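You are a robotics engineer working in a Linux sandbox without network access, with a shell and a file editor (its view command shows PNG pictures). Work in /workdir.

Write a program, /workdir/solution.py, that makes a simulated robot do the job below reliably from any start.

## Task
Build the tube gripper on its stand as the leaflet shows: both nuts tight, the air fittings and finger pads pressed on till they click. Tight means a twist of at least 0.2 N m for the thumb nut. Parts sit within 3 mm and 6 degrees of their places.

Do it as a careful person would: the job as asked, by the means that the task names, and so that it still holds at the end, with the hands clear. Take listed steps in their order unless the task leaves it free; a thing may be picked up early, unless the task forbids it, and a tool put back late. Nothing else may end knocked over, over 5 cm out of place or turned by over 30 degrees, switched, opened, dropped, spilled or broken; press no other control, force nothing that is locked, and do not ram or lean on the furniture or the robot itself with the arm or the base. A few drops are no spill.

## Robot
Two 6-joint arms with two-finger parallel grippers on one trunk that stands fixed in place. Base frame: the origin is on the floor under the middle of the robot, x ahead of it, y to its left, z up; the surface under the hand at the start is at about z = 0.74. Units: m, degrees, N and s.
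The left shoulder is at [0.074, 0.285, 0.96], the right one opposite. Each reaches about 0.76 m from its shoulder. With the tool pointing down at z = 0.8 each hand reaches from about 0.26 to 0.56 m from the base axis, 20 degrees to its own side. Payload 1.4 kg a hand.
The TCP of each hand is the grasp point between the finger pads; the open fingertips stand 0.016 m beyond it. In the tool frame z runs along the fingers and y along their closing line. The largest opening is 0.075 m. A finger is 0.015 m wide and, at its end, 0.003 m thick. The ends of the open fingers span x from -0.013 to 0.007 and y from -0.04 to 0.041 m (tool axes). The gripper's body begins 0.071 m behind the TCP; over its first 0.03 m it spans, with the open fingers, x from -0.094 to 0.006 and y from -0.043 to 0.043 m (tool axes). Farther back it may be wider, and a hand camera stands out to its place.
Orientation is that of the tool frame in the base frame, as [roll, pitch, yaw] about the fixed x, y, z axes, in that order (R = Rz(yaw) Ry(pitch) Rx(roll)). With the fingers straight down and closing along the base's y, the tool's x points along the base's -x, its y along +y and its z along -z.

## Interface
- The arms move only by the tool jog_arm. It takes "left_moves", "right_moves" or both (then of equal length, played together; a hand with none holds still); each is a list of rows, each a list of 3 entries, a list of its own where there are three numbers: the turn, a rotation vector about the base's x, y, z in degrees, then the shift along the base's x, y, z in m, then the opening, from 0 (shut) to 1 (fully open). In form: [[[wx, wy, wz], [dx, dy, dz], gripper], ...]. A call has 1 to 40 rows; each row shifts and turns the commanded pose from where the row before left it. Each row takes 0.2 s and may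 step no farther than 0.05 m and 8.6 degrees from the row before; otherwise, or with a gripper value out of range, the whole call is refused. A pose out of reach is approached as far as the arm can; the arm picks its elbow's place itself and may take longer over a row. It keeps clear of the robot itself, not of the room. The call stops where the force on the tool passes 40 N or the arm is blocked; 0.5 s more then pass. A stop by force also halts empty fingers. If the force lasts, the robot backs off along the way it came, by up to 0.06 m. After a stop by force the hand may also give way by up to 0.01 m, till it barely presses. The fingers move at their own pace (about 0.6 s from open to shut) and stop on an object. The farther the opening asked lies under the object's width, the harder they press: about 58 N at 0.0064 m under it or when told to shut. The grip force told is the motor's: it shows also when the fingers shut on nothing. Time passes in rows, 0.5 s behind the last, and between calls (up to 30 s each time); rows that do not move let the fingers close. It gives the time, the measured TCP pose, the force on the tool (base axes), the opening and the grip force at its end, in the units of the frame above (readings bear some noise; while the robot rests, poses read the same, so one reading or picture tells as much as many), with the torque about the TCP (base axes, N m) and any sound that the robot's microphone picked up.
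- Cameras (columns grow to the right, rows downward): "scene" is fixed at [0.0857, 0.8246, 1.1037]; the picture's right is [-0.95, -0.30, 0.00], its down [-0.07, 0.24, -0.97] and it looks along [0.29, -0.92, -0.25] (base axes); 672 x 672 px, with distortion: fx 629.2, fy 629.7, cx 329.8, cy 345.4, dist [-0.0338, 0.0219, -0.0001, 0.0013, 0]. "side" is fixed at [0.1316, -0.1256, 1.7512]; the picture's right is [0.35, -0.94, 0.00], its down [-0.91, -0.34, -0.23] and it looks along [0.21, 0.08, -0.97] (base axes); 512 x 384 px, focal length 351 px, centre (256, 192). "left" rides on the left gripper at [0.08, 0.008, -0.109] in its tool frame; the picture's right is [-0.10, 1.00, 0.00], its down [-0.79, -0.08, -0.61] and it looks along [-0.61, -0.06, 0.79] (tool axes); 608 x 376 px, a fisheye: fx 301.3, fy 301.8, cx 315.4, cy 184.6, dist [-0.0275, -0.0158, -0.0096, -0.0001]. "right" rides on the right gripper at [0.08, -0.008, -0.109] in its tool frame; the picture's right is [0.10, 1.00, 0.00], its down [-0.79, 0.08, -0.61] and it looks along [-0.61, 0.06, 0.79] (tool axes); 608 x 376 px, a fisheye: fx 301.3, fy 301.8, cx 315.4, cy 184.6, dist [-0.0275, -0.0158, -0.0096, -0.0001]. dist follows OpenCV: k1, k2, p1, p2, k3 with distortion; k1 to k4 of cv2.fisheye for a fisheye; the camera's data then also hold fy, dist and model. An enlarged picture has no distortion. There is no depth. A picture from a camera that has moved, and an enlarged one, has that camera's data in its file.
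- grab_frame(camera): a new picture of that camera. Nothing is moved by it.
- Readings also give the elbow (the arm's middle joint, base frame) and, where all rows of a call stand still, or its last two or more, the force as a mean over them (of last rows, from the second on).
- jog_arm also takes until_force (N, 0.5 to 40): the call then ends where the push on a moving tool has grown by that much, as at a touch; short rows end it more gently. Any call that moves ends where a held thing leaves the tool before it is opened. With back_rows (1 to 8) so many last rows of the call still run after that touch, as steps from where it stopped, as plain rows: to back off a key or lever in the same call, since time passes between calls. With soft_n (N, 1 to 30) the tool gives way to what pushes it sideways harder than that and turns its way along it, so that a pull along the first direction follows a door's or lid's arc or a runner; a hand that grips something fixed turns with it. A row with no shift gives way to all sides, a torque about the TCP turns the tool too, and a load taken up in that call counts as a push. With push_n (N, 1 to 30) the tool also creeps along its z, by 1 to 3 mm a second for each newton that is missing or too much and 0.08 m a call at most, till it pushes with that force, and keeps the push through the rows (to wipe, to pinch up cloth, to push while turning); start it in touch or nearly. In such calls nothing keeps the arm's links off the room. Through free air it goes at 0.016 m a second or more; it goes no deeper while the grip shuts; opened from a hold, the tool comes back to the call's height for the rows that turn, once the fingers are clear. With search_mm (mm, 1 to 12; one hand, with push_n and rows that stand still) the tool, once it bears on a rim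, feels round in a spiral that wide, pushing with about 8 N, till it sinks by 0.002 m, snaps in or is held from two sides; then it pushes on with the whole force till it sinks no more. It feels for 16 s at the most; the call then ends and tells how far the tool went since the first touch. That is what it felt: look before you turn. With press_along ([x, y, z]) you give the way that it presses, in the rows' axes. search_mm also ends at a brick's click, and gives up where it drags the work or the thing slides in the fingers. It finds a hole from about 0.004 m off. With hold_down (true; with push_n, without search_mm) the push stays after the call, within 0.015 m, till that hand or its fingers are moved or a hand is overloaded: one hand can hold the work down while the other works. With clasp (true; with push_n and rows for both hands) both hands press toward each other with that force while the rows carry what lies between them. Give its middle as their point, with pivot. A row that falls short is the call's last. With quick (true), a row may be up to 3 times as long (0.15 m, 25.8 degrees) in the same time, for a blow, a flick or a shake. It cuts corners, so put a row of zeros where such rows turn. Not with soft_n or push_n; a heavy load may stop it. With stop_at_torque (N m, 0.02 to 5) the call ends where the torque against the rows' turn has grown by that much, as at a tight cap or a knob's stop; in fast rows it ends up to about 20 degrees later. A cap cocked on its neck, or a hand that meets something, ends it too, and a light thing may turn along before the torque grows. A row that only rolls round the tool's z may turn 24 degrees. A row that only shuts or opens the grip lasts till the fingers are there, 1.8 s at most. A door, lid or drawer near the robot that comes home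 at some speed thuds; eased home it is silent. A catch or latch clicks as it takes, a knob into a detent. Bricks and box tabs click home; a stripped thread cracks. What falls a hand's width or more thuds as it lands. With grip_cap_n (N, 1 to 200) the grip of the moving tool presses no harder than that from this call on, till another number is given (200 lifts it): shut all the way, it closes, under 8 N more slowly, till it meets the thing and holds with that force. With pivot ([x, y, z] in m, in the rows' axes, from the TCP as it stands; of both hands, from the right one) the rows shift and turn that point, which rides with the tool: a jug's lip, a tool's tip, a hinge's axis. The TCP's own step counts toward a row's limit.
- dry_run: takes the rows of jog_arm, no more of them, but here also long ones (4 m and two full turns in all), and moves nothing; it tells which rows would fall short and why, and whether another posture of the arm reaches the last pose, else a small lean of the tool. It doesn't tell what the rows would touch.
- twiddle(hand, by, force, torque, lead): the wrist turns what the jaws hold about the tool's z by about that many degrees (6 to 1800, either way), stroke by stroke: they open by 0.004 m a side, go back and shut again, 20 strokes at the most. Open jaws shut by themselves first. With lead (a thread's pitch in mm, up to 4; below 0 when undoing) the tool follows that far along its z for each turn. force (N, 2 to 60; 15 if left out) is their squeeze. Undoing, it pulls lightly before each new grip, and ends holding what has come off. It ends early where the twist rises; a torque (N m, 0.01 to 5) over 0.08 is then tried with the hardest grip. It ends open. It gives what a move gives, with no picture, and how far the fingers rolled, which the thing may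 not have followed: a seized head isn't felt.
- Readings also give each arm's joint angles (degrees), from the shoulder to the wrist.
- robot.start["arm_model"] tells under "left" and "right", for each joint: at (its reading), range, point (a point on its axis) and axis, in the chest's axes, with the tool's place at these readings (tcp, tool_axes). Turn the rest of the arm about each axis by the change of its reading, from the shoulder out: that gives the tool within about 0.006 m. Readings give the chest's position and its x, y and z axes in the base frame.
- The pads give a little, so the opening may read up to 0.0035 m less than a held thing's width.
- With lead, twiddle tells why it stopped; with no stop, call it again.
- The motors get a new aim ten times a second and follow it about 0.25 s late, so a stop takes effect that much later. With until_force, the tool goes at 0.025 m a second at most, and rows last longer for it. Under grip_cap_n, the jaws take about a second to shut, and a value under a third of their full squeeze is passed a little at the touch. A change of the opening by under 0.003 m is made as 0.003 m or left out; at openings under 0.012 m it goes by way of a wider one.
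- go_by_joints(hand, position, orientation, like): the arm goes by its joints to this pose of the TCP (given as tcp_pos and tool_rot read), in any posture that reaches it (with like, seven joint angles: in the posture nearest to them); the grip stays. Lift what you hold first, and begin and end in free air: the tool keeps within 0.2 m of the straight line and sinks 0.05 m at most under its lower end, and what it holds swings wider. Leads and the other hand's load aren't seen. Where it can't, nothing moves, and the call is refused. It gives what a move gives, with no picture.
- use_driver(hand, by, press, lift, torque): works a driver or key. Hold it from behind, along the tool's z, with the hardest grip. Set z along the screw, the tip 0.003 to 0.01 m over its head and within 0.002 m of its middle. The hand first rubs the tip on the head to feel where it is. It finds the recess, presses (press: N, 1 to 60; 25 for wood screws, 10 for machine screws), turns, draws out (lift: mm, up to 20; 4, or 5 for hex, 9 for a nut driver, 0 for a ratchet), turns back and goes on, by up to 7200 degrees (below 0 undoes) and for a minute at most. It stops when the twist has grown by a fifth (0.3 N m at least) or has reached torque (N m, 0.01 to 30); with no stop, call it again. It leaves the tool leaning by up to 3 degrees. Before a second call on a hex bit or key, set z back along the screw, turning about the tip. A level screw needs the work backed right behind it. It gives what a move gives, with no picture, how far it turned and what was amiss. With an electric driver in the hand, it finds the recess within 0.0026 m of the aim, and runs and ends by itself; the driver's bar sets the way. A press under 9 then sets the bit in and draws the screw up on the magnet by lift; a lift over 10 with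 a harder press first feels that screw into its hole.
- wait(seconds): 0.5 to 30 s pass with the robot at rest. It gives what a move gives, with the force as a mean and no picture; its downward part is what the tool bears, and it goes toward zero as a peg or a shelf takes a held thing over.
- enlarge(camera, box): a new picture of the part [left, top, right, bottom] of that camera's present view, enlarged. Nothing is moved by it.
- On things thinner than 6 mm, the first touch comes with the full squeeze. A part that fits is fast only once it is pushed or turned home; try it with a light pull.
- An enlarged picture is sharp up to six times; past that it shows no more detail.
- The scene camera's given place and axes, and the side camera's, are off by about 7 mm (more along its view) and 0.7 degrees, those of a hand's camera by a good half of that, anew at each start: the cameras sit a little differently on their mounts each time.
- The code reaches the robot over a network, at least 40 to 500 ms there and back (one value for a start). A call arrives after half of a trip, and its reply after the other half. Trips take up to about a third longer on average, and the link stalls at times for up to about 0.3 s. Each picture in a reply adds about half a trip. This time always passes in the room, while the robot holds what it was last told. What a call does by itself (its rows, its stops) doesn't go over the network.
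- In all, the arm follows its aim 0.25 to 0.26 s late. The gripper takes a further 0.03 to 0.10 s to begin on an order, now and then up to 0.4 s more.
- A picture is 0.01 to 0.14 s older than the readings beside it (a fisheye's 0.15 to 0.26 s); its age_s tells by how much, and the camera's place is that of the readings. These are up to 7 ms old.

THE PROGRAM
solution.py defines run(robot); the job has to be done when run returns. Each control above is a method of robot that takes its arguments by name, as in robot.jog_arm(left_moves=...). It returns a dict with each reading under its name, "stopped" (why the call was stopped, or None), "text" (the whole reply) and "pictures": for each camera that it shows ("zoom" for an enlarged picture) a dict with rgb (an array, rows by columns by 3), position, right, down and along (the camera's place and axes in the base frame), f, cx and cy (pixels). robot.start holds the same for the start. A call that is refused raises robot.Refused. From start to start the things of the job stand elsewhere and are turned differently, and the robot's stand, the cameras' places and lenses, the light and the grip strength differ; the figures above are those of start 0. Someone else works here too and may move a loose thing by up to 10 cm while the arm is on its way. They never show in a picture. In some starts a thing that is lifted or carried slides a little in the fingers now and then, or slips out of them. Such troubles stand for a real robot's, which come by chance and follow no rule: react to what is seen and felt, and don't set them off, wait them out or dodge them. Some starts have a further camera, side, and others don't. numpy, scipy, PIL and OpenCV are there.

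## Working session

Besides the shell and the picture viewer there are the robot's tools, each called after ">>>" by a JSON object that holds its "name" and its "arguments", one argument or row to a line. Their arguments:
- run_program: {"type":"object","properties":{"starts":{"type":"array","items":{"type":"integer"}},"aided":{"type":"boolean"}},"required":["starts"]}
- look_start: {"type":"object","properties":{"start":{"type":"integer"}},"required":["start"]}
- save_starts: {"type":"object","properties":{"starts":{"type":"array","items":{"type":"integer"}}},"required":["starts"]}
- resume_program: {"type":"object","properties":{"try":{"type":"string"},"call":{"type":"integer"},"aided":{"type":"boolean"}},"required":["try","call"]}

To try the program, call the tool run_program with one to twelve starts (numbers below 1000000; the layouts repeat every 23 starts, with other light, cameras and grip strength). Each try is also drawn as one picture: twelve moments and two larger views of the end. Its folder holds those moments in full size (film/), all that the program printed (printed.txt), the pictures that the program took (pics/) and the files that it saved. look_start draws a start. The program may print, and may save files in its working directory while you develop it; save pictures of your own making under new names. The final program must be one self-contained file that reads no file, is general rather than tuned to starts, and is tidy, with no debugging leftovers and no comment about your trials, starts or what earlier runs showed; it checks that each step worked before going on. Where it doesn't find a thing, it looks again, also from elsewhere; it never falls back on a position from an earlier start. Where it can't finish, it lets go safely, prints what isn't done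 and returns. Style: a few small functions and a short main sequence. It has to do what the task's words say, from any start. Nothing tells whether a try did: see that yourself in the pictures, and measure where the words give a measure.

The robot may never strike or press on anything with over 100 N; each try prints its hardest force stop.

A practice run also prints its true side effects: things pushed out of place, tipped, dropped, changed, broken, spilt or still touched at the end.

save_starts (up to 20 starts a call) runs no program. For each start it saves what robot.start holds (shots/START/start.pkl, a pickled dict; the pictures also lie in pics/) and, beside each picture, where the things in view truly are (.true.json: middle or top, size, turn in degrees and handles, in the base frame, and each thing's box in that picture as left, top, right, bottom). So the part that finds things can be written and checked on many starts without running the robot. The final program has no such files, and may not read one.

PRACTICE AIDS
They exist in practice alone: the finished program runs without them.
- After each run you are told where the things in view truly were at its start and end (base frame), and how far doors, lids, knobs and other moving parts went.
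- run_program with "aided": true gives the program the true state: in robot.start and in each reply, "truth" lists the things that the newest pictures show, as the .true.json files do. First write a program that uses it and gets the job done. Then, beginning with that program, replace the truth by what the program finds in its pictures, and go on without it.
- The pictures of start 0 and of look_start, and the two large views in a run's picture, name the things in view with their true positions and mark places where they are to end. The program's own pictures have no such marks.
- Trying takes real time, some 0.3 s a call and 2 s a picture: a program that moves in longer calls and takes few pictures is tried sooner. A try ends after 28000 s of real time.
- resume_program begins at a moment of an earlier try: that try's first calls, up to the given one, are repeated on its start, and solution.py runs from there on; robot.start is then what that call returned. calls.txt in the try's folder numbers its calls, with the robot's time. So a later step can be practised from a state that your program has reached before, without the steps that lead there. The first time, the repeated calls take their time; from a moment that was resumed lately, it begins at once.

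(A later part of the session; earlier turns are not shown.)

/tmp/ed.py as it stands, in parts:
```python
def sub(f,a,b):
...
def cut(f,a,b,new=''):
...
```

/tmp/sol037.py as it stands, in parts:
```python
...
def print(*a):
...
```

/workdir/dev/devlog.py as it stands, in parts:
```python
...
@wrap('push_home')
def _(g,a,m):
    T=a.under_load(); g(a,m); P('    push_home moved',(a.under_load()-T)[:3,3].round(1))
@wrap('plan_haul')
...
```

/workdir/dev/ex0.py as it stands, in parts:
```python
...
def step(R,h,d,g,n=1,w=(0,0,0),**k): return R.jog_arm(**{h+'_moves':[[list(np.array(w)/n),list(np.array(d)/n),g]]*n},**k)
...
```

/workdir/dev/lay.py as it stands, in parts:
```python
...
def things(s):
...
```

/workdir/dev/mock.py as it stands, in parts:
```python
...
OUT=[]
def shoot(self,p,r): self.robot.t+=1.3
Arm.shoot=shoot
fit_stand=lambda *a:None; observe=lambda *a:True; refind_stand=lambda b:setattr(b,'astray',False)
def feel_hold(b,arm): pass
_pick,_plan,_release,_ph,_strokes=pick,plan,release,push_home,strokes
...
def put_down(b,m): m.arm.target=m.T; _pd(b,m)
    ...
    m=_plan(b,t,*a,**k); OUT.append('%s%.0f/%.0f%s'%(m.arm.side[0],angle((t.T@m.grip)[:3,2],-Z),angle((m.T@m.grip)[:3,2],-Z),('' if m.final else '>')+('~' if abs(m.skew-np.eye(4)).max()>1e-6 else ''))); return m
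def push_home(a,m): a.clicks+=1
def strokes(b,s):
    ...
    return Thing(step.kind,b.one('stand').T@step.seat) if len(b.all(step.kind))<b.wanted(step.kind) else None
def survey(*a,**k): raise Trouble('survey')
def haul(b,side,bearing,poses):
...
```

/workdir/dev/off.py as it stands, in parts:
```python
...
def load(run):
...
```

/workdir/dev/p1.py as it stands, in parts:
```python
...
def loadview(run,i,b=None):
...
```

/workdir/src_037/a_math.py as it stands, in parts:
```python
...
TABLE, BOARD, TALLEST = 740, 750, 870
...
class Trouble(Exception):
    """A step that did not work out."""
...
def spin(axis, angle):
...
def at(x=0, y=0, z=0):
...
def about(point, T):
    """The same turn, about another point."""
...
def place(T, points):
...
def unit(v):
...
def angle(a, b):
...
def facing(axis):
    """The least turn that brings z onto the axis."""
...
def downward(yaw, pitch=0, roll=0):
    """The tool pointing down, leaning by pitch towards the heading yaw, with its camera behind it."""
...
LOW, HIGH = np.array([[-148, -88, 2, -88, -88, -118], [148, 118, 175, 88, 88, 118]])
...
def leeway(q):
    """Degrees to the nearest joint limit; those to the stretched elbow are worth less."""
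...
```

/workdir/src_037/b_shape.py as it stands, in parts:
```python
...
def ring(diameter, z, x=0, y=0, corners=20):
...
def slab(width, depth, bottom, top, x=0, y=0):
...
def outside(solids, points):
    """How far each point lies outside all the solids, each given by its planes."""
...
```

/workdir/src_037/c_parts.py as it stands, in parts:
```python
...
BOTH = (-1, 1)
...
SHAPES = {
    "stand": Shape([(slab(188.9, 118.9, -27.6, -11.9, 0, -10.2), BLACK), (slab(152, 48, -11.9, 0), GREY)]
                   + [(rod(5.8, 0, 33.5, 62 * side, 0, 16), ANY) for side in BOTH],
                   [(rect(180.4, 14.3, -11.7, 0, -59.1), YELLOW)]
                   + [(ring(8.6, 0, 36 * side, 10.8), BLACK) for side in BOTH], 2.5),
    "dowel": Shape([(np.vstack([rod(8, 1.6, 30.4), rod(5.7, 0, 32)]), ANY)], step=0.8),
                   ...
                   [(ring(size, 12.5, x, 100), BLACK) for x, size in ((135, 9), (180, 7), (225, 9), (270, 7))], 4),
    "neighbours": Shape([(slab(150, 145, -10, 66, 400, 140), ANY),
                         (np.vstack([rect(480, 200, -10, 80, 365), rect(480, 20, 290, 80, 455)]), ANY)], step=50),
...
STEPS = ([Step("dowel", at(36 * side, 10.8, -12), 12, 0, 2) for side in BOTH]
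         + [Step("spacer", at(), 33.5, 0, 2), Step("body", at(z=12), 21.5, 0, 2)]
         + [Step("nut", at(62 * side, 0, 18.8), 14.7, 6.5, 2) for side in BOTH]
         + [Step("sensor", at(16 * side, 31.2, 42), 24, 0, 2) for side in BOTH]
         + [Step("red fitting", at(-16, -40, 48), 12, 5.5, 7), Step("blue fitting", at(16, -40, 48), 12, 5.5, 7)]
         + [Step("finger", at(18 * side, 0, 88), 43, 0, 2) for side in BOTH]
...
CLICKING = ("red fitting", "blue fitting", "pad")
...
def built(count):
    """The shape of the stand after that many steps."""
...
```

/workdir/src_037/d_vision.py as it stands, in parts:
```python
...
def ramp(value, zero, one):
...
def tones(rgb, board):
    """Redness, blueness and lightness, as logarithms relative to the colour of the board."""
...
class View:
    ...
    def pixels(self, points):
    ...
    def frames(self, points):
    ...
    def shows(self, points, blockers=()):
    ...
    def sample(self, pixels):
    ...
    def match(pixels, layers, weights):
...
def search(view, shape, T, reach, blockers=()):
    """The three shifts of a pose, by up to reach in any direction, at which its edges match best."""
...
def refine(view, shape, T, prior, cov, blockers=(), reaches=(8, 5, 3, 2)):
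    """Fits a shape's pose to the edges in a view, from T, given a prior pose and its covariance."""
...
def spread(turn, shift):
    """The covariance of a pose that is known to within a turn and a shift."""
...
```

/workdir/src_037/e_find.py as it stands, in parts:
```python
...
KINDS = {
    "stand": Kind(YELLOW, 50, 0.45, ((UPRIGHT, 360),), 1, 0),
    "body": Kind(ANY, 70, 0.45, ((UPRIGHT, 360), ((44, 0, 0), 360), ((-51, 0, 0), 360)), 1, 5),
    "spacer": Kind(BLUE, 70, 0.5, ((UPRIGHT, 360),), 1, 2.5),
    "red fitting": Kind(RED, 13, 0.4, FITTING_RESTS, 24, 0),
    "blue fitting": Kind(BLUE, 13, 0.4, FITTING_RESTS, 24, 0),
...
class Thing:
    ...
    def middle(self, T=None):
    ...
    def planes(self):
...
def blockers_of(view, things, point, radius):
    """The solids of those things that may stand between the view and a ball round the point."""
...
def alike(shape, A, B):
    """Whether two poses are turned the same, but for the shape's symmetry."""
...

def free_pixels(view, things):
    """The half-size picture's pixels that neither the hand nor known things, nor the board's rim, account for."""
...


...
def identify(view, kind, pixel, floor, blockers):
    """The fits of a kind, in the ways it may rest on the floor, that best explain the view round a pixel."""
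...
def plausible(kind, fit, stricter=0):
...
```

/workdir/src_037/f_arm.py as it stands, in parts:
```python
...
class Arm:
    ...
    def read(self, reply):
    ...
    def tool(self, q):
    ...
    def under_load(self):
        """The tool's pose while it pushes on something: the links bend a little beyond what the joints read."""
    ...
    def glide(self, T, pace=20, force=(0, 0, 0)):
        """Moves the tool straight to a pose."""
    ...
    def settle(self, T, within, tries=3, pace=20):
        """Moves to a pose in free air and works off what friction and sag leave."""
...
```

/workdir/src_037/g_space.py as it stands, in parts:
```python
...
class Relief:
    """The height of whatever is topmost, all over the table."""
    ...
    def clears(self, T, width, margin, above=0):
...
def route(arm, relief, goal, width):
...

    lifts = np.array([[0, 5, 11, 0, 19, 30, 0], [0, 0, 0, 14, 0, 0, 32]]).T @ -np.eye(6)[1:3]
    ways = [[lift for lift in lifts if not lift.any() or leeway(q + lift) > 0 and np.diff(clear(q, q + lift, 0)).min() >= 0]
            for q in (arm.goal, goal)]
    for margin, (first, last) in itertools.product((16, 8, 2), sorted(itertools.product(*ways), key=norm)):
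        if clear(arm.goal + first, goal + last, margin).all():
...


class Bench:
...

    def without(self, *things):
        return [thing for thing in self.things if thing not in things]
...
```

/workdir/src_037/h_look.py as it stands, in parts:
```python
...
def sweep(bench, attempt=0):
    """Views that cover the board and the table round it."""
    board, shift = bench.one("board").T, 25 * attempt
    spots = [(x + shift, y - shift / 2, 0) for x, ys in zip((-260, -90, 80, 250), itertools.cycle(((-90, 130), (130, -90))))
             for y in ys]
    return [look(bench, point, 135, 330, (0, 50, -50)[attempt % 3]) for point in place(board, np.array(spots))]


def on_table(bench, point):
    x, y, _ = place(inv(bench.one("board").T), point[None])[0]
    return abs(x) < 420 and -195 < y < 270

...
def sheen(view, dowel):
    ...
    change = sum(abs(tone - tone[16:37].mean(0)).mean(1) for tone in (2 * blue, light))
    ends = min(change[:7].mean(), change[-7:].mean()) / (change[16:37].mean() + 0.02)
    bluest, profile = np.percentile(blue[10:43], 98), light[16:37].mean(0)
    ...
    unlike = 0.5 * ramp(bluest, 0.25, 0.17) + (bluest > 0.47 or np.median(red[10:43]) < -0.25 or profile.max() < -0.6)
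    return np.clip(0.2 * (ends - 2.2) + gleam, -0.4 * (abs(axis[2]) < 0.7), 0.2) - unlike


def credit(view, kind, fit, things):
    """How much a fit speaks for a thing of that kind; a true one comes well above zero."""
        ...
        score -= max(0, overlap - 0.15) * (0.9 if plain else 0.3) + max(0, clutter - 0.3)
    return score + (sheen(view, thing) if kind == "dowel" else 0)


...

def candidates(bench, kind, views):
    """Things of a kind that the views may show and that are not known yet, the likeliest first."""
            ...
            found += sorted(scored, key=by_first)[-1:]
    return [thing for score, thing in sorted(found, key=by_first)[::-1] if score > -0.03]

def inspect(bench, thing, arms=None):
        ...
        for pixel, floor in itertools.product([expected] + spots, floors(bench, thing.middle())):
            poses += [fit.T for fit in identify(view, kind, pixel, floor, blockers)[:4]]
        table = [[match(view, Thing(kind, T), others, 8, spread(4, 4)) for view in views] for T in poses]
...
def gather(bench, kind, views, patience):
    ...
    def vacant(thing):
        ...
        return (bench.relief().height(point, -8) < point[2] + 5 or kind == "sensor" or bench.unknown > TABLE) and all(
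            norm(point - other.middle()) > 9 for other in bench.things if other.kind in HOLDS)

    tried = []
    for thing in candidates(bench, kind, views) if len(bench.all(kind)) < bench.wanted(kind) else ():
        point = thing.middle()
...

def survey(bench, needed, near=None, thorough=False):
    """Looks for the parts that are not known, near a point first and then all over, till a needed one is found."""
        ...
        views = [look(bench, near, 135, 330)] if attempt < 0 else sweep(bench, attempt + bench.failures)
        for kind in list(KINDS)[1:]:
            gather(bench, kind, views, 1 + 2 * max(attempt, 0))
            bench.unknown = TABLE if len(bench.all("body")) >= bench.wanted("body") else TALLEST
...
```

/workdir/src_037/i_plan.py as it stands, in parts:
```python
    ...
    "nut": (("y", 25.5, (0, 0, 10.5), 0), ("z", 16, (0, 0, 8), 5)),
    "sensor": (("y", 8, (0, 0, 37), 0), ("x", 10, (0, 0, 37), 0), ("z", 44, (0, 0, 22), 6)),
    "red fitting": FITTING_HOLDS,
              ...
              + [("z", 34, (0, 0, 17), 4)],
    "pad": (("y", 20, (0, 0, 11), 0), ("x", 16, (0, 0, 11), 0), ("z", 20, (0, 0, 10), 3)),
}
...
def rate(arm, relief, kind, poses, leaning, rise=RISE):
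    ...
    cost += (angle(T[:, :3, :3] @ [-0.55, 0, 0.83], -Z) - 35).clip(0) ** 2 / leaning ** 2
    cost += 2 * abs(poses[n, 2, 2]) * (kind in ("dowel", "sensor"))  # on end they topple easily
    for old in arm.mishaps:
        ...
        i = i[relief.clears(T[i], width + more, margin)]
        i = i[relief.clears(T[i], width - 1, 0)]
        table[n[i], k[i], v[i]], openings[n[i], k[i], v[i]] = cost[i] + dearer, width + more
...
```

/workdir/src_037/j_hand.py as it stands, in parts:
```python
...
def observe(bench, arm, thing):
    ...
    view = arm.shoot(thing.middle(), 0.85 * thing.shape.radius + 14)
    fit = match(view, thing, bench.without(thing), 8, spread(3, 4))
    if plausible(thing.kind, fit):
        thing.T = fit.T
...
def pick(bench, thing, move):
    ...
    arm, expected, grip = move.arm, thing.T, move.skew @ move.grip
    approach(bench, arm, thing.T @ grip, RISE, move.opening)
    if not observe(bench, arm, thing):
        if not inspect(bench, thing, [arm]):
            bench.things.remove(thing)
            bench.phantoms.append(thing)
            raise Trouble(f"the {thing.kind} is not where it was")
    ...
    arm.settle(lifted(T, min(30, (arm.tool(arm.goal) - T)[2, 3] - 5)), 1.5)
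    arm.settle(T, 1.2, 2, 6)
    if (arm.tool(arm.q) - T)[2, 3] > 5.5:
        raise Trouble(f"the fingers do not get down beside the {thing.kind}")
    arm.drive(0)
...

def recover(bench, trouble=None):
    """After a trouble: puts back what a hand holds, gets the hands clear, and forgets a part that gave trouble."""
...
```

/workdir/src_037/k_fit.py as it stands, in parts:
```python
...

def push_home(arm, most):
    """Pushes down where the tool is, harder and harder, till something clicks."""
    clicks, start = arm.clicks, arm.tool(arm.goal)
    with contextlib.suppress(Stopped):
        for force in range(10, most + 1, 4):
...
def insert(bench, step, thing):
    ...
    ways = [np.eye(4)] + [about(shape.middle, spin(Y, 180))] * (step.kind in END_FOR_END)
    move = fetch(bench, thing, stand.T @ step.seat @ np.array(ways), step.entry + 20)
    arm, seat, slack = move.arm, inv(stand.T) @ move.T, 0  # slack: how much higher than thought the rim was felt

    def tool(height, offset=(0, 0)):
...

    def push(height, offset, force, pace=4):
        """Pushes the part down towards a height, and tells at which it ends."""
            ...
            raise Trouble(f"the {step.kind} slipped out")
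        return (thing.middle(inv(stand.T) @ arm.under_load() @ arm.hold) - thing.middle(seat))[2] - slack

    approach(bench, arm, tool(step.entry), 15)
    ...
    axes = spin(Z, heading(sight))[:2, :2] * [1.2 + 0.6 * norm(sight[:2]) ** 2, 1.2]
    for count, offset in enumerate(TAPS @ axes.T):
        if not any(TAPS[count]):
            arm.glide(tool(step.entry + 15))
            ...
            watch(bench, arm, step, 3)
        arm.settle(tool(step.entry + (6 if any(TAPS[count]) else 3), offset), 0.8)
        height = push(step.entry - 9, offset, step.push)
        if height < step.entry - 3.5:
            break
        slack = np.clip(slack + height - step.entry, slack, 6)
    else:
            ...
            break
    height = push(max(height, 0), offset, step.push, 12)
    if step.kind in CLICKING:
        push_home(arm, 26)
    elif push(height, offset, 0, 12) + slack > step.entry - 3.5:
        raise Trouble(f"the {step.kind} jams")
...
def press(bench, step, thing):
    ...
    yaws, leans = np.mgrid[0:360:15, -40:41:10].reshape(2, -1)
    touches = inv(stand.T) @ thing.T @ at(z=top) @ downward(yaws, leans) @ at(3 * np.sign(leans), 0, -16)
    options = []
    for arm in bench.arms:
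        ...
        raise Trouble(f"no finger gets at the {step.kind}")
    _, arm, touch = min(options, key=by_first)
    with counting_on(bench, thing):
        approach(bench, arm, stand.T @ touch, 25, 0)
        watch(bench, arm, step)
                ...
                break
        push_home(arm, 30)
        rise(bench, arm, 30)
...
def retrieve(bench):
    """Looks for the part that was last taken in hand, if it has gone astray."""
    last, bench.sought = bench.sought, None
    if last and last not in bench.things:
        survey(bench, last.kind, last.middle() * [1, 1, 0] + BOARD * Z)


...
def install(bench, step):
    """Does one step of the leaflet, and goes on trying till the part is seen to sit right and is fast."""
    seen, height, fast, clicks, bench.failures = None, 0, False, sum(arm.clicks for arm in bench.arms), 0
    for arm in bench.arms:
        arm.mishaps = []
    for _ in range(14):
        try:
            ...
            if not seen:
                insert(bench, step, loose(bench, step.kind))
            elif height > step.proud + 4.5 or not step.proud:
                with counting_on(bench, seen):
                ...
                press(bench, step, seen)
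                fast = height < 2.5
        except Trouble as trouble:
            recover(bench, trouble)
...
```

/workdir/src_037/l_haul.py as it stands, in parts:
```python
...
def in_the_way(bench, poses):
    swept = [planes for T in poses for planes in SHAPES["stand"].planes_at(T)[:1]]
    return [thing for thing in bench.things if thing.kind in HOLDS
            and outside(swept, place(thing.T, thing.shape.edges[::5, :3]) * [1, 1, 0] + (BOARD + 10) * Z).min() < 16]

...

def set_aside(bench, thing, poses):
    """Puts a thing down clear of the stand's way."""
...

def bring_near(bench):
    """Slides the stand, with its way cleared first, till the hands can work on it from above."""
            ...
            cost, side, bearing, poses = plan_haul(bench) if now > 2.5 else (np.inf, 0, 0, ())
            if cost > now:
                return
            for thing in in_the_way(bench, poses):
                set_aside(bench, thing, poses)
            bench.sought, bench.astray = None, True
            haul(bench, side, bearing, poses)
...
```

```bash
cd /workdir; cat > /tmp/t1.py <<'E'
exec(open('/workdir/dev/h.py').read())
sh=SHAPES['pad']
F=[about(sh.middle,spin(a,180)) for a in (X,Y)]+[about(sh.middle,spin(X,s)) for s in (90,-90)]
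print('alike',[alike(sh,np.eye(4),f) for f in F])
for run in ['037_start25','037_start5','037_start6','037_start17','037_start19','037_start35','037_start37']:
    txt=open(f'runs/{run}/log.txt').read()
    out=[]
    for i in map(int,re.findall(r'obs pad v (\d+)',txt)):
        v,b=loadview(run,i); pt=pickle.load(open(f'runs/{run}/v/{i}.pkl','rb'))['point']
        t=min(b.all('pad'),key=lambda t:norm(t.middle()-pt)); o=b.without(t)
        f=match(v,t,o,8,spread(3,4))
        g=[refine(v,sh,f.T@k,f.T@k,spread(2,2),blockers_of(v,o,t.middle(),20),(3,2)) for k in [np.eye(4)]+F]
        out.append('v%d tilt%.0f own %.0f/%.2f '%(i,angle(t.T[:3,2],Z),f.merit,f.support)+' '.join('%.0f'%x.merit for x in g))
    print(run,' | '.join(out))
E
python /tmp/t1.py; rm -f /tmp/m.png; python dev/mont.py 5 260 runs/037_start25/v/{38,144,147,156,159}.png
```

```text
alike [np.False_, np.False_, np.False_, np.False_]
037_start25 v144 tilt90 own 126/0.68 126 139 137 55 52 | v147 tilt90 own 107/0.80 105 138 132 62 67 | v151 tilt177 own 49/0.99 49 29 28 32 32 | v156 tilt89 own 95/0.77 95 126 128 56 61 | v159 tilt0 own 113/0.81 113 138 139 38 41 | v172 tilt179 own -1000000000/0.00 -1000000000 -1000000000 -1000000000 -1000000000 -1000000000 | v177 tilt180 own 191/0.90 188 179 180 148 82 | v181 tilt1 own 139/0.79 136 161 165 103 110 | v194 tilt179 own 176/0.83 175 150 153 132 127
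037_start5 v59 tilt90 own 173/0.87 172 145 142 54 54 | v285 tilt90 own 117/0.74 125 184 182 32 30 | v293 tilt90 own 201/0.87 200 146 145 101 78 | v296 tilt90 own 104/0.78 104 140 140 47 54
037_start6 v151 tilt91 own 174/0.87 173 141 139 39 39 | v154 tilt90 own 104/0.74 109 114 114 33 31 | v160 tilt90 own 134/0.74 132 126 123 54 57 | v163 tilt90 own 109/0.77 107 90 90 35 34
037_start17 v161 tilt90 own 136/0.72 136 135 133 43 43 | v164 tilt90 own 136/0.88 136 128 123 61 63 | v170 tilt90 own -128/0.00 -129 -159 -156 -160 -162 | v176 tilt90 own 128/0.82 128 113 110 46 49 | v179 tilt0 own 141/0.79 139 132 134 110 113
037_start19 v67 tilt91 own 154/0.87 154 127 128 50 52 | v202 tilt92 own 118/0.80 116 89 88 43 44 | v208 tilt90 own 119/0.77 116 102 99 31 30
037_start35 v136 tilt90 own 133/0.83 135 116 112 28 27 | v139 tilt90 own 126/0.82 126 107 104 47 52 | v145 tilt91 own 103/0.91 104 156 156 131 77 | v148 tilt90 own 112/0.71 113 104 104 61 41
037_start37 v143 tilt90 own 125/0.67 126 142 140 70 68 | v146 tilt90 own 157/0.86 157 146 142 70 85 | v155 tilt90 own 151/0.87 150 165 161 68 50 | v158 tilt90 own 181/0.88 182 147 145 73 53
```

View /tmp/m.png

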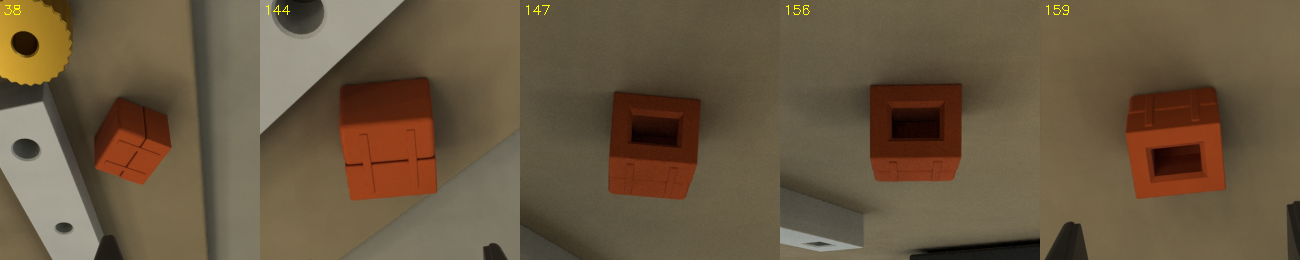

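```bash
cd /workdir; cat dev/ed.py; cat dev/state.py; cat > /tmp/e1.py <<'E'
exec(open('/workdir/dev/ed.py').read())
# 1 pads
sub('i_plan','''    "pad": (("y", 20, (0, 0, 11), 0), ("x", 16, (0, 0, 11), 0), ("z", 20, (0, 0, 10), 3)),''',
'''    "pad": [(axis, width, (0, 0, z), cost) for axis, width in (("y", 20), ("x", 16)) for z, cost in ((11, 0), (15, 0.3))]
           + [("z", 20, (0, 0, 10), 3)],''')
sub('i_plan','relief.clears(T[i], width - 1, 0)','relief.clears(T[i], width - 3, 0)')
sub('i_plan','''    "sensor": (("y", 8, (0, 0, 37), 0), ("x", 10, (0, 0, 37), 0), ("z", 44, (0, 0, 22), 6)),''',
'''    "sensor": [(axis, width, (0, 0, z), cost) for axis, width in (("y", 8), ("x", 10)) for z, cost in ((37, 0), (12, 2))]
              + [("z", 44, (0, 0, 22), 6)],''')
sub('k_fit','''    move = fetch(bench, thing, stand.T @ step.seat @ np.array(ways), step.entry + 20)
    arm, seat, slack = move.arm, inv(stand.T) @ move.T, 0  # slack: how much higher than thought the rim was felt
''','''    spare = 4 * (step.kind == "pad")  # the fingertips must stay well above the finger under a pad
    move = fetch(bench, thing, stand.T @ step.seat @ at(z=-spare) @ np.array(ways), step.entry + 20 + spare)
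    arm, seat, clicks = move.arm, at(z=spare) @ inv(stand.T) @ move.T, move.arm.clicks
    slack = 0  # how much higher than thought the rim was felt
''')
sub('k_fit','''        return (thing.middle(inv(stand.T) @ arm.under_load() @ arm.hold) - thing.middle(seat))[2] - slack
''','''        return position()[2]
''')
sub('k_fit','''    def push(height, offset, force, pace=4):''','''    def position():
        return thing.middle(inv(stand.T) @ arm.under_load() @ arm.hold) - thing.middle(seat) - slack * Z

    def push(height, offset, force, pace=4):''')
sub('k_fit','''    for count, offset in enumerate(TAPS @ axes.T):
        if not any(TAPS[count]):''','''    centre = np.zeros(2)
    for tap in TAPS:
        offset = centre + axes @ tap
        if not any(tap):''')
sub('k_fit','(6 if any(TAPS[count]) else 3)','(6 if any(tap) else 3)')
sub('k_fit','''        if height < step.entry - 3.5:
            break
        slack''','''        drift = position()[:2] - offset
        if norm(drift) > 5.5:  # it has slid off to one side
            centre -= 3 * unit(drift)
            arm.glide(tool(step.entry + 6, offset + drift))
        elif height < step.entry - 3.5:
            break
        slack''')
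sub('k_fit','''    height = push(max(height, 0), offset, step.push, 12)
    if step.kind in CLICKING:
        push_home(arm, 26)
''','''    if height < -5 and arm.clicks == clicks and step.proud:
        raise Trouble(f"the {step.kind} has gone down beside its place")
    height = push(max(height, 0), offset, step.push, 12)
    if step.kind in CLICKING:
        push_home(arm, 26, clicks)
''')
sub('k_fit','''def push_home(arm, most):
    """Pushes down where the tool is, harder and harder, till something clicks."""
    clicks, start = arm.clicks, arm.tool(arm.goal)
''','''def push_home(arm, most, clicks):
    """Pushes down where the tool is, harder and harder, till more than that many clicks have been heard."""
    start = arm.tool(arm.goal)
''')
sub('k_fit','''    touches = inv(stand.T) @ thing.T @ at(z=top) @ downward(yaws, leans) @ at(3 * np.sign(leans), 0, -16)
''','''    spot = inv(stand.T) @ thing.T @ at(*bench.dice.uniform(-1, 1, 2), top)
    touches = spot @ downward(yaws, leans) @ at(-6 * np.sign(leans), 0, -16)
''')
sub('k_fit','''    _, arm, touch = min(options, key=by_first)
''','''    _, arm, touch = min(options, key=by_first)
    clicks = arm.clicks
''')
sub('k_fit','push_home(arm, 30)','push_home(arm, 30, clicks)')
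sub('k_fit','''                fast = height < 2.5
''','''                presses += height < 2.5
                fast = presses > 2
''')
sub('k_fit','''    seen, height, fast, clicks, bench.failures = None, 0, False, sum(arm.clicks for arm in bench.arms), 0
''','''    seen, height, fast, presses, bench.failures = None, 0, False, 0, 0
    clicks = sum(arm.clicks for arm in bench.arms)
''')
sub('k_fit','''                insert(bench, step, loose(bench, step.kind))
''','''                thing = loose(bench, step.kind)
                if bench.failures % 3 == 2:
                    make_room(bench, thing)
                insert(bench, step, thing)
''')
sub('k_fit','for _ in range(14):','for _ in range(16):')
# 2 pad ends
sub('e_find','''def free_pixels(''','''def ends(kind, T):
    """A pose and, for a pad, whose ends differ only by the hole, the same turned end for end."""
    return [T] + [T @ about(SHAPES[kind].middle, spin(Y, 180))] * (kind == "pad")


def free_pixels(''')
sub('h_look','poses += [fit.T for fit in identify(view, kind, pixel, floor, blockers)[:4]]','poses += [T for fit in identify(view, kind, pixel, floor, blockers)[:4] for T in ends(kind, fit.T)]')
sub('h_look','''    ends = min(change[:7]''','''    stop = min(change[:7]''')
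sub('h_look','0.2 * (ends - 2.2)','0.2 * (stop - 2.2)')
sub('j_hand','''    fit = match(view, thing, bench.without(thing), 8, spread(3, 4))
    if plausible''','''    fits = [match(view, Thing(thing.kind, T), bench.without(thing), 8, spread(3, 4)) for T in ends(thing.kind, thing.T)]
    fit = fits[-1] if fits[-1].merit > fits[0].merit + 6 else fits[0]
    if plausible''')
sub('j_hand','''        approach(bench, arm, thing.T @ grip, RISE, move.opening)
    T = thing.T @ grip
''','''        approach(bench, arm, thing.T @ grip, RISE, move.opening)
    if thing.T[:3, 2] @ expected[:3, 2] < 0:
        return False
    T = thing.T @ grip
''')
# 4 table bounds, sweeps
sub('h_look','''    board, shift = bench.one("board").T, 25 * attempt
    spots = [(x + shift, y - shift / 2, 0) for x, ys in zip((-260, -90, 80, 250), itertools.cycle(((-90, 130), (130, -90))))
             for y in ys]
    return [look(bench, point, 135, 330, (0, 50, -50)[attempt % 3]) for point in place(board, np.array(spots))]
''','''    spots = [(x, y, 0) for x, way in zip((-260, -90, 80, 250), BOTH * 2) for y in (130, -90)[::way]]
    spots = place(bench.one("board").T, np.array(spots) * (1, 1.2, 0.85, 1.35)[attempt % 4])
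    return [look(bench, point, 135, 330, (0, 50, -50)[attempt % 3]) for point in spots]
''')
sub('h_look','return abs(x) < 420 and -195 < y < 270','return abs(x) < 420 + 20 * bench.failures and -250 < y < 270')
# 5 review, doubtful
sub('h_look','''def survey(bench''','''def review(bench, views):
    """Forgets the loose parts that the views should show but do not, unless a closer look finds them."""
    for thing in bench.parts():
        others, corners = bench.without(thing), place(thing.T, thing.shape.corners)
        fits = [match(view, thing, others, 4, spread(2, 3)) for view in views if view.frames(corners).all()
                and view.shows(thing.middle()[None], blockers_of(view, others, thing.middle(), 5))[0]]
        with contextlib.suppress(Trouble):
            if fits and not any(plausible(thing.kind, fit) for fit in fits) and not inspect(bench, thing):
                bench.things.remove(thing)


def survey(bench''')
sub('h_look','''        for kind in list(KINDS)[1:]:
''','''        review(bench, views if attempt < 0 or bench.failures else [])
        for kind in list(KINDS)[1:]:
''')
sub('h_look','''norm(point - other.middle()) > 9 for other in bench.things if other.kind in HOLDS)''','''norm(point - other.middle()) > 9 for other in bench.parts())''')
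sub('g_space','''    def without(self''','''    def parts(self):
        return [thing for thing in self.things if thing.kind in HOLDS]

    def without(self''')
sub('l_haul','''    return [thing for thing in bench.things if thing.kind in HOLDS
            and outside(''','''    return [thing for thing in bench.parts()
            if outside(''')
sub('k_fit','''    """Looks for the part that was last taken in hand, if it has gone astray."""
    last, bench.sought = bench.sought, None
    if last and last not in bench.things:
        survey(bench, last.kind, last.middle() * [1, 1, 0] + BOARD * Z)
''','''    """Looks round the part that was last taken in hand, if that has gone astray or given trouble."""
    last, bench.sought = bench.sought, None
    if last and (bench.failures or last not in bench.things):
        survey(bench, last.kind, last.middle() * [1, 1, 0] + BOARD * Z)
''')
# 6 prefetch, make room
cut('l_haul','def set_aside','def bring_near','''def hardship(things, kind, poses):
    """For each pose of a part among things, the cost of the best grip on it."""
    relief = Relief(things)
    return np.min([rate(arm, relief, kind, poses, 50)[0].min(1) for arm in ARMS], 0)
''') if 0 else None
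cut('l_haul','def set_aside','def bring_near','''def clear_round(bench):
    """Moves the parts that would be hard to get at once the stand is built on."""
    for thing in bench.parts():
        tower = Thing("stand", bench.one("stand").T)
        tower.shape = built(max(count for count, step in enumerate(STEPS) if step.kind == thing.kind))
        now, later = (hardship(bench, thing, thing.T[None], more)[0] for more in ([], [tower]))
        if later > max(9, now + 3):
            set_aside(bench, thing, [tower])


''')
sub('l_haul','''            if cost > now:
                return
            for thing in in_the_way(bench, poses):
                set_aside(bench, thing, poses)
''','''            if cost > now:
                return clear_round(bench)
            for thing in in_the_way(bench, poses):
                set_aside(bench, thing, [Thing("stand", T) for T in poses[::2]])
''')
sub('j_hand','''def recover(bench''','''def hardship(bench, thing, poses, obstacles):
    """For each pose of a thing, what the best grip on it would cost with these further obstacles about."""
    relief = Relief(bench.without(thing) + obstacles)
    return np.min([rate(arm, relief, thing.kind, poses, 50)[0].min(1) for arm in bench.arms], 0)


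def set_aside(bench, thing, obstacles):
    """Puts a thing down where it is easy to get at, clear of all others and of these further obstacles."""
    places = resting_places(bench, Relief(bench.things + obstacles), thing)
    if not len(places):
        raise Trouble(f"there is no room for the {thing.kind}")
    costs = hardship(bench, thing, places, obstacles)
    put_down(bench, fetch(bench, thing, places[costs <= costs.min() + 5], RISE, 50))


def make_room(bench, thing):
    """Moves away the loose parts that lie close beside a thing."""
    for other in bench.parts():
        if other is not thing and outside(other.planes(), place(thing.T, thing.shape.corners)).min() < 18:
            set_aside(bench, other, [])


def recover(bench''')
sub('j_hand','''    arm.settle(T, 1.2, 2, 6)
    if (arm.tool(arm.q) - T)[2, 3] > 5.5:
''','''    arm.settle(T, 1.2, 3, 6)
    if (arm.tool(arm.q) - T)[2, 3] > min(5.5, 3 + bench.failures if "fitting" in thing.kind else 9):
''')
# 7
sub('c_parts','slab(150, 145, -10, 66, 400, 140)','slab(150, 170, -10, 85, 400, 137)')
sub('g_space','''    ways = [[lift for lift in lifts if not lift.any() or leeway(q + lift) > 0 and np.diff(clear(q, q + lift, 0)).min() >= 0]
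            for q in (arm.goal, goal)]
''','''    ways = [[lift for lift in lifts if not lift.any() or leeway(q + lift) >= min(0, leeway(q))
             and np.diff(clear(q, q + lift, 0)).min() >= 0] for q in (arm.goal, goal)]
''')
# 8
sub('h_look','''def credit(view''','''def cap(view, dowel):
    """How much a view speaks for the end of an upright steel bar there: a disc that is even, bluish and stands out."""
    top, circle = dowel.middle() + 16 * dowel.T[:3, 2] * np.sign(dowel.T[2, 2]), ring(2, 0, corners=16)
    around = place(facing(view.eye - top), circle)
    _, blue, light = tones(view.sample(view.pixels(top + np.array([0.7 * circle, 1.8 * circle, 5.5 * around, 7 * around]))),
                           view.arm.board_colour)
    contrast = max(tone[:2].mean() - np.median(tone[2:]) for tone in (blue, light / 5))
    return 0.35 * ramp(contrast, 0.03, 0.11) * ramp(light[:2].std(), 0.12, 0.05) * ramp(blue[:2].mean(), 0.1, 0.2) - 0.1


def credit(view''')
sub('h_look','''    return score + (sheen(view, thing) if kind == "dowel" else 0)
''','''    if kind == "dowel":
        score += sheen(view, thing) + (cap(view, thing) if abs(fit.T[2, 2]) > 0.9 else 0)
    return score
''')
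sub('h_look','def candidates(bench, kind, views):','def candidates(bench, kind, views, patience):')
sub('h_look','if score > -0.03]','if score > -0.02 - 0.015 * patience]')
sub('h_look','in candidates(bench, kind, views) if','in candidates(bench, kind, views, patience) if')
# 9
sub('i_plan','''    cost += 2 * abs(poses[n, 2, 2]) * (kind in ("dowel", "sensor"))  # on end they topple easily''','''    cost += abs(poses[n, 2, 2]) * {"dowel": 2, "sensor": 3}.get(kind, 0)  # on end they topple easily''')
sub('/workdir/dev/devlog.py','''def _(g,a,m):
    T=a.under_load(); g(a,m);''','''def _(g,a,*m):
    T=a.under_load(); g(a,*m);''')
sub('/workdir/dev/mock.py','def push_home(a,m):','def push_home(a,m,c):')
E
python /tmp/e1.py
```

```text
def sub(f,a,b):
    f='/workdir/'+f; s=open(f).read(); assert s.count(a)==1,(f,a,s.count(a)); open(f,'w').write(s.replace(a,b))
def cut(f,a,b,new=''):
    f='/workdir/'+f; s=open(f).read(); i=s.index(a); j=s.index(b,i) if b else len(s); open(f,'w').write(s[:i]+new+s[j:])

def state(b):
    def arm(a):
        d={k:v for k,v in a.__dict__.items() if k not in('robot','load','source')}
        d['load']=(a.load.kind,a.load.T,b.things.index(a.load) if a.load in b.things else -1) if a.load else None
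        d['source']=tuple(a.source)[1:] if a.source else None; return d
    return dict(arms=[arm(a) for a in b.arms],things=[dict(kind=t.kind,T=t.T) for t in b.things],done=b.done,failures=b.failures,unknown=b.unknown,
                phantoms=[(t.kind,t.T) for t in b.phantoms])
def restore(b,S):
    b.things=[Thing(d['kind'],d['T']) for d in S['things']]
    b.done,b.failures,b.unknown=S.get('done',0),S.get('failures',0),S.get('unknown',TABLE); b.phantoms=[Thing(*p) for p in S.get('phantoms',[])]
    if b.done: b.one('stand').shape=built(b.done)
    for a,d in zip(b.arms,S['arms']):
        a.__dict__.update(d); l=d['load']; a.source=Move(a,*d['source']) if d.get('source') else None
        a.load=None if l is None else b.things[l] if isinstance(l,int) else b.things[l[2]] if l[2]>=0 else Thing(*l[:2])
    return bTraceback (most recent call last):
  File "/tmp/e1.py", line 3, in <module>
    sub('i_plan','''    "pad": (("y", 20, (0, 0, 11), 0), ("x", 16, (0, 0, 11), 0), ("z", 20, (0, 0, 10), 3)),''',
    ~~~^^^^^^^^^^^^^^^^^^^^^^^^^^^^^^^^^^^^^^^^^^^^^^^^^^^^^^^^^^^^^^^^^^^^^^^^^^^^^^^^^^^^^^^^^^^^^^^^^^^^^^^^^^^
    '''    "pad": [(axis, width, (0, 0, z), cost) for axis, width in (("y", 20), ("x", 16)) for z, cost in ((11, 0), (15, 0.3))]
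    ^^^^^^^^^^^^^^^^^^^^^^^^^^^^^^^^^^^^^^^^^^^^^^^^^^^^^^^^^^^^^^^^^^^^^^^^^^^^^^^^^^^^^^^^^^^^^^^^^^^^^^^^^^^^^^^^^^^^^^^^^^^^
               + [("z", 20, (0, 0, 10), 3)],''')
               ^^^^^^^^^^^^^^^^^^^^^^^^^^^^^^^^^
  File "<string>", line 2, in sub
FileNotFoundError: [Errno 2] No such file or directory: '/workdir/i_plan'
```

```bash
cd /workdir; cat > /tmp/t2.py <<'E'
import re,glob,numpy as np,collections
rows=collections.defaultdict(list)
for f in sorted(glob.glob('/workdir/runs/03[67]_start*/log.txt')):
    L=open(f).read().split('\n'); cur=None; kind=None
    for l in L:
        m=re.search(r'CHECK step \d+ ([a-z ]+) \d+',l)
        if m: kind=m.group(1)
        if '- insert' in l or '- put_down' in l or '- pick' in l: cur=[] if '- put_down' not in l else None
        m=re.search(r'push \[(.*?)\] left \[(.*?)\]',l)
        if m and cur is not None: cur.append((-float(m.group(1).split()[2]),np.array(m.group(2).split(),float)))
        if 'sighted' in l and cur:
            ok='None' not in l; f0=cur[0][0]
            k=next((i for i,c in enumerate(cur) if c[0]>f0+.5),None)
            if k: rows[kind].append((ok,np.hypot(*cur[k-1][1][:2]),max([np.hypot(*c[1][:2]) for c in cur[:k-1]]+[0]),min(c[1][2] for c in cur[k:]),f.split('/')[-2]))
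            cur=None
for k,r in rows.items():
    a=np.array([x[1:4] for x in r if x[0]])
    print(k,len(a),'drift at entry max',np.sort(a[:,0])[-4:].round(1),'drift on misses',np.sort(a[:,1])[-3:].round(1),'lowest',np.sort(a[:,2])[:3].round(1),'| failed',[(round(x[1],1),round(x[3],1),x[4][-4:]) for x in r if not x[0]])
E
python /tmp/t2.py | sed 's/np.float64//g'
```

```text
dowel 45 drift at entry max [2.1 2.4 2.5 2.9] drift on misses [0.  0.7 1.4] lowest [-3.  -1.3 -1. ] | failed []
spacer 21 drift at entry max [1.5 1.6 1.7 1.7] drift on misses [0. 0. 0.] lowest [-0.5 -0.5 -0.5] | failed []
body 21 drift at entry max [1.  1.  1.1 1.2] drift on misses [0. 0. 0.] lowest [-0.9 -0.6 -0.5] | failed [((0.4), (-1.1), 'rt10')]
nut 42 drift at entry max [1.8 1.8 1.9 2. ] drift on misses [0.  0.  1.8] lowest [-1.7 -0.7 -0.7] | failed []
sensor 38 drift at entry max [2.  2.9 2.9 3.2] drift on misses [1.7 2.  2.1] lowest [-2.1 -1.3 -1.2] | failed []
red fitting 16 drift at entry max [1.3 1.4 2.  2.4] drift on misses [0.6 1.7 2.3] lowest [-0.6 -0.5 -0.5] | failed []
blue fitting 13 drift at entry max [1.3 1.6 1.7 2.5] drift on misses [0.  2.9 3.1] lowest [-0.8 -0.7 -0.4] | failed []
finger 26 drift at entry max [1.  1.1 1.4 2.1] drift on misses [0. 0. 0.] lowest [-3.4 -1.  -0.9] | failed []
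pad 21 drift at entry max [1.9 2.  2.8 4.3] drift on misses [0.8 2.  2.8] lowest [-1.9 -1.5 -1.1] | failed [((3.5), (-7.5), 'art3'), ((9.9), (-9.4), 'art1')]
```

```bash
cd /workdir; python - <<'E'
s=open('/tmp/e1.py').read()
s=s.replace("exec(open('/workdir/dev/ed.py').read())","""exec(open('/workdir/dev/ed.py').read())
_sub,_cut=sub,cut
fx=lambda f:f.replace('/workdir/','') if '/' in f else f'src/{f}.py'
sub=lambda f,*a:_sub(fx(f),*a); cut=lambda f,*a:_cut(fx(f),*a)""")
s=s.replace("Relief(bench.things + obstacles), thing)","Relief(bench.without(thing) + obstacles), thing)")
open('/tmp/e1.py','w').write(s)
E
python /tmp/e1.py && ./mk.sh && cat build.sh mk.sh; nproc; (python dev/mock.py 0 1 2 3 4 5 6 7 8 9 > /tmp/mk1.txt 2>&1 & python dev/mock.py 10 11 12 13 14 15 16 17 18 19 > /tmp/mk2.txt 2>&1; wait); cat /tmp/mk1.txt /tmp/mk2.txt | cut -c1-420
```

```text
#!/bin/bash
cd /workdir; cat src/*.py "$@" > solution.py; python -c "compile(open('solution.py').read(),'s','exec')"
#!/bin/bash
# dev build: ./mk.sh "dict(resume='...',stage=3)" [extra files]
cd /workdir; echo "DEVCFG=${1:-dict()}" > /tmp/cfg.py; shift; ./build.sh dev/state.py dev/devlog.py /tmp/cfg.py "$@"
2
0 662s cpu46 awk0.6 l29/30 awk0.6 |dow l15/15 |dow r0/0 |spa r15/15 |bod l15/15 |nut r29/15> l45/45 <the nut has gone down beside its place> <survey> l45/45 l45/45> l15/15 <the nut has gone down beside its place> <survey> l0/0 l30/30 l30/30 <the nut does not go in> l15/15 <the nut has gone down beside its place> l30/30 <the nut does not go in> FAIL the nut could not be fitted
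1 463s cpu32 awk8.0 HAULl(150,40) HAULl(200,80) awk0.0 |dow l0/0 |dow l0/0 |spa l8/0 |bod l45/45 |nut l0/0 <the nut has gone down beside its place> <survey> l15/15 l0/0 l0/0 l0/0 l30/30 l0/0 l30/30 FAIL the nut could not be fitted
2 568s cpu32 awk0.0 awk0.0 |dow l0/0 |dow l15/15 |spa l10/0 |bod l15/15 |nut l15/15 [l21° lean10] |nut l0/0 <the nut has gone down beside its place> <survey> l15/15 l15/15 l15/15 l15/15 l30/30 l0/0 l0/0 FAIL the nut could not be fitted
3 1075s cpu53 awk5.6 HAULl(130,140) awk0.0 |dow r30/30 <a pose is beyond the right arm's reach> <survey> r45/45 r30/30 <a pose is beyond the right arm's reach> <survey> r45/45 l45/45 |dow l0/0 |spa l12/0 |bod l30/30> l15/15 |nut l43/0>~ l45/45 <the nut has gone down beside its place> <survey> r45/45 <the nut does not go in> l30/60 <the nut has gone down beside its place> l45/45 l30/60 <the nut does not go in> r45/45 
4 608s cpu39 awk20.9 r0/0 l0/0 HAULl(150,190) awk0.0 |dow l0/0 |dow l0/0 |spa l9/0 |bod l30/30> l15/15 |nut l21/30 <the nut has gone down beside its place> <survey> l21/0 l21/0 l21/0 l21/0 l28/45 <the nut does not go in> l21/30 <the nut has gone down beside its place> l11/15 FAIL the nut could not be fitted
5 862s cpu33 awk6.1 l1/0 l0/0 HAULl(170,120) awk0.1 |dow l45/45 <the dowel does not go in> <survey> l45/45 l45/45 l45/45 l45/45 l45/45 l45/45 l45/45 FAIL the dowel could not be fitted
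6 636s cpu56 awk17.9 l15/15 l0/0 l0/0 HAULl(130,190) awk0.0 |dow l0/0 |dow l0/0 |spa l0/0 |bod l15/15 |nut l0/0 <the nut has gone down beside its place> <survey> l30/30 l15/15 l0/0 l30/30 l0/0 l30/30 <the nut does not go in> l45/45 <the nut has gone down beside its place> FAIL the nut could not be fitted
7 616s cpu32 awk0.0 awk0.0 |dow r0/0 |dow l0/0 |spa l9/15> l0/0 |bod l0/0 |nut r30/15> l45/45 <the nut has gone down beside its place> <survey> r45/45 l45/45 r30/60 r30/60 <the nut does not go in> r45/45> r0/0 <the nut has gone down beside its place> <survey> r15/15 r15/15 FAIL the nut could not be fitted
8 1291s cpu55 awk1.5 awk1.5 |dow r45/45 <the dowel does not go in> <survey> r45/45 <a pose is beyond the right arm's reach> l45/45 |dow l30/30 <the dowel does not go in> <survey> l30/30 l30/30 l45/45 l30/30 l30/30 |spa l0/0 |bod l30/14> l59/15 |nut l0/0 <the nut has gone down beside its place> <survey> l15/15 l15/15 l30/30 l30/30 l30/30 <the nut does not go in> l0/0 <the nut has gone down beside its place> l30/30 FAI
9 558s cpu43 awk4.1 l15/15 HAULl(200,100) awk0.0 |dow l15/15 |dow l0/0 |spa l0/0> l0/0 |bod l30/30> l15/15 |nut l30/30 <the nut has gone down beside its place> <survey> r0/0> l0/0 <the nut has gone down beside its place> <survey> l0/0 l0/0 l15/15 l0/0 l0/0 l0/0 FAIL the nut could not be fitted
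10 531s cpu56 awk0.0 l30/30 awk0.0 |dow l0/0 |dow l45/45> l0/0 |spa l9/0 |bod l0/0 |nut l0/0 <the nut has gone down beside its place> <survey> l15/15 l15/15 l30/30 l30/30 l30/30 l0/0 l30/30 FAIL the nut could not be fitted
11 1362s cpu83 awk2.5 l22/15 awk2.5 |dow l15/15 |dow l45/45 <the dowel does not go in> <survey> l45/45 l45/45 l45/45 r45/45 <a pose is beyond the right arm's reach> r0/0> l15/15 <the dowel does not go in> <survey> l15/15 |spa l10/0 |bod l67/60 |nut l45/45 <the nut does not go in> <survey> l45/45 l45/45> l15/15 <the nut has gone down beside its place> <survey> l30/30 l30/30 <the nut does not go in> l0/0 <the nut has g
12 584s cpu24 awk0.0 awk0.0 |dow l0/0 |dow l30/30 |spa l0/0 |bod l15/15 |nut l30/30 <the nut has gone down beside its place> <survey> l15/15 l15/15 l30/30 l30/30 l45/45 <the nut does not go in> l15/15 <the nut has gone down beside its place> l30/30 FAIL the nut could not be fitted
13 799s cpu35 awk7.9 l0/0 l15/15 r0/0 HAULl(150,140) awk0.1 |dow r30/30 <a pose is beyond the right arm's reach> <survey> r30/30 r30/30 r30/30 r30/30 r30/30 r45/45 <the dowel does not go in> r45/45 FAIL the dowel could not be fitted
14 1254s cpu66 awk1.7 l30/30 awk1.7 |dow l0/0 |dow r15/15 <a pose is beyond the right arm's reach> <survey> l15/15 <the dowel does not go in> l30/30 r30/30 l30/30 |spa l18/15 |bod l39/39> l21/30 <the body does not go in> <survey> l21/30 l9/60 |nut l0/0 <the nut has gone down beside its place> <survey> l15/15 l30/30 l15/15 <the nut does not go in> l30/30 <the nut has gone down beside its place> l0/0 l15/15 l30/30 FAIL
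15 777s cpu58 awk26.1 l45/6>~ l6/6 l0/0 l0/0 l0/0 l1/0 HAULl(160,200) awk1.1 |dow l15/15 |dow l0/0 |spa l19/0>~ l15/15 |bod l36/15 |nut l15/15 <the nut has gone down beside its place> <survey> l30/30 <the nut does not go in> l15/15 <the nut has gone down beside its place> l15/15 l30/30 <the nut does not go in> l15/15 <the nut has gone down beside its place> l15/15 l15/15 FAIL the nut could not be fitted
16 1045s cpu53 awk0.0 awk0.0 |dow l0/0 |dow r30/30 <the dowel does not go in> <survey> r15/15 <a pose is beyond the right arm's reach> r30/30 r30/30 r30/30 |spa l0/0 |bod l54/54> l21/30 <the body does not go in> <survey> l36/15 |nut l15/15 <the nut has gone down beside its place> <survey> l15/15 <the nut does not go in> l15/15 <the nut has gone down beside its place> l30/30 l30/30 l30/30 l15/15 l30/30 FAIL the nut co
17 1141s cpu68 awk0.0 l30/30 awk0.0 |dow l30/30>~ l30/60 <the dowel does not go in> <survey> l30/60 l30/60 l30/60 l0/0> l45/45> l15/15 |dow l0/0 |spa l7/0 |bod l46/46> l1/1> l59/15 |nut l0/0 <the nut has gone down beside its place> <survey> l0/0 l15/15 l15/15 l30/30 l15/15 l30/30 <the nut does not go in> l30/30 <the nut has gone down beside its place> FAIL the nut could not be fitted
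18 925s cpu39 awk25.4 l31/30 HAULl(130,190) awk1.2 |dow l45/45 <the dowel does not go in> <survey> l30/60 l30/60 l30/60 l0/0> r45/45 <the dowel does not go in> <survey> r45/45 r45/45 l45/45 FAIL the dowel could not be fitted
19 1129s cpu65 awk6.2 l0/0 l0/0 r0/0 HAULl(160,120) awk0.1 |dow r45/45 <a pose is beyond the right arm's reach> <survey> r45/45 r45/45 r45/45 r45/45 r45/45> l0/0 |dow l0/0 |spa l0/0 |bod l24/15 |nut l45/45 <the nut has gone down beside its place> <survey> l45/45> l15/15 <the nut has gone down beside its place> <survey> l0/0 l0/0 l30/30 l30/30 <the nut does not go in> l0/0 <the nut has gone down beside its place> l15/
```

```bash
cd /workdir; python - <<'E'
exec(open('/workdir/dev/ed.py').read())
sub('dev/mock.py','Arm.shoot=shoot\n','Arm.shoot=shoot\nArm.command=lambda self,q,*a:np.clip(q+self.bias,LOW+[0,0,14,0,0,0],HIGH)\n')
sub('dev/mock.py','def survey(*a,**k): raise Trouble(\'survey\')','''def survey(b,k,*a,**kw):
    if not b.all(k): raise Trouble('survey')
_sa=set_aside
def set_aside(b,t,o): OUT.append('A:'+t.kind[:3]); _sa(b,t,o)''')
E
(python dev/mock.py 0 1 2 3 4 5 6 7 8 9 > /tmp/mk1.txt 2>&1 & python dev/mock.py 10 11 12 13 14 15 16 17 18 19 > /tmp/mk2.txt 2>&1; wait); cat /tmp/mk1.txt /tmp/mk2.txt | sed 's/|dow.*|sen\(.*\)|sen/..\1|sen/' | cut -c1-330; grep -c FAIL /tmp/mk?.txt; grep -o '<[^>]*>' /tmp/mk?.txt | sort | uniq -c
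```

```text
Still running in the background as job /tmp/bash_jobs.1000/e1ec957fe262 (pid 10356).
```

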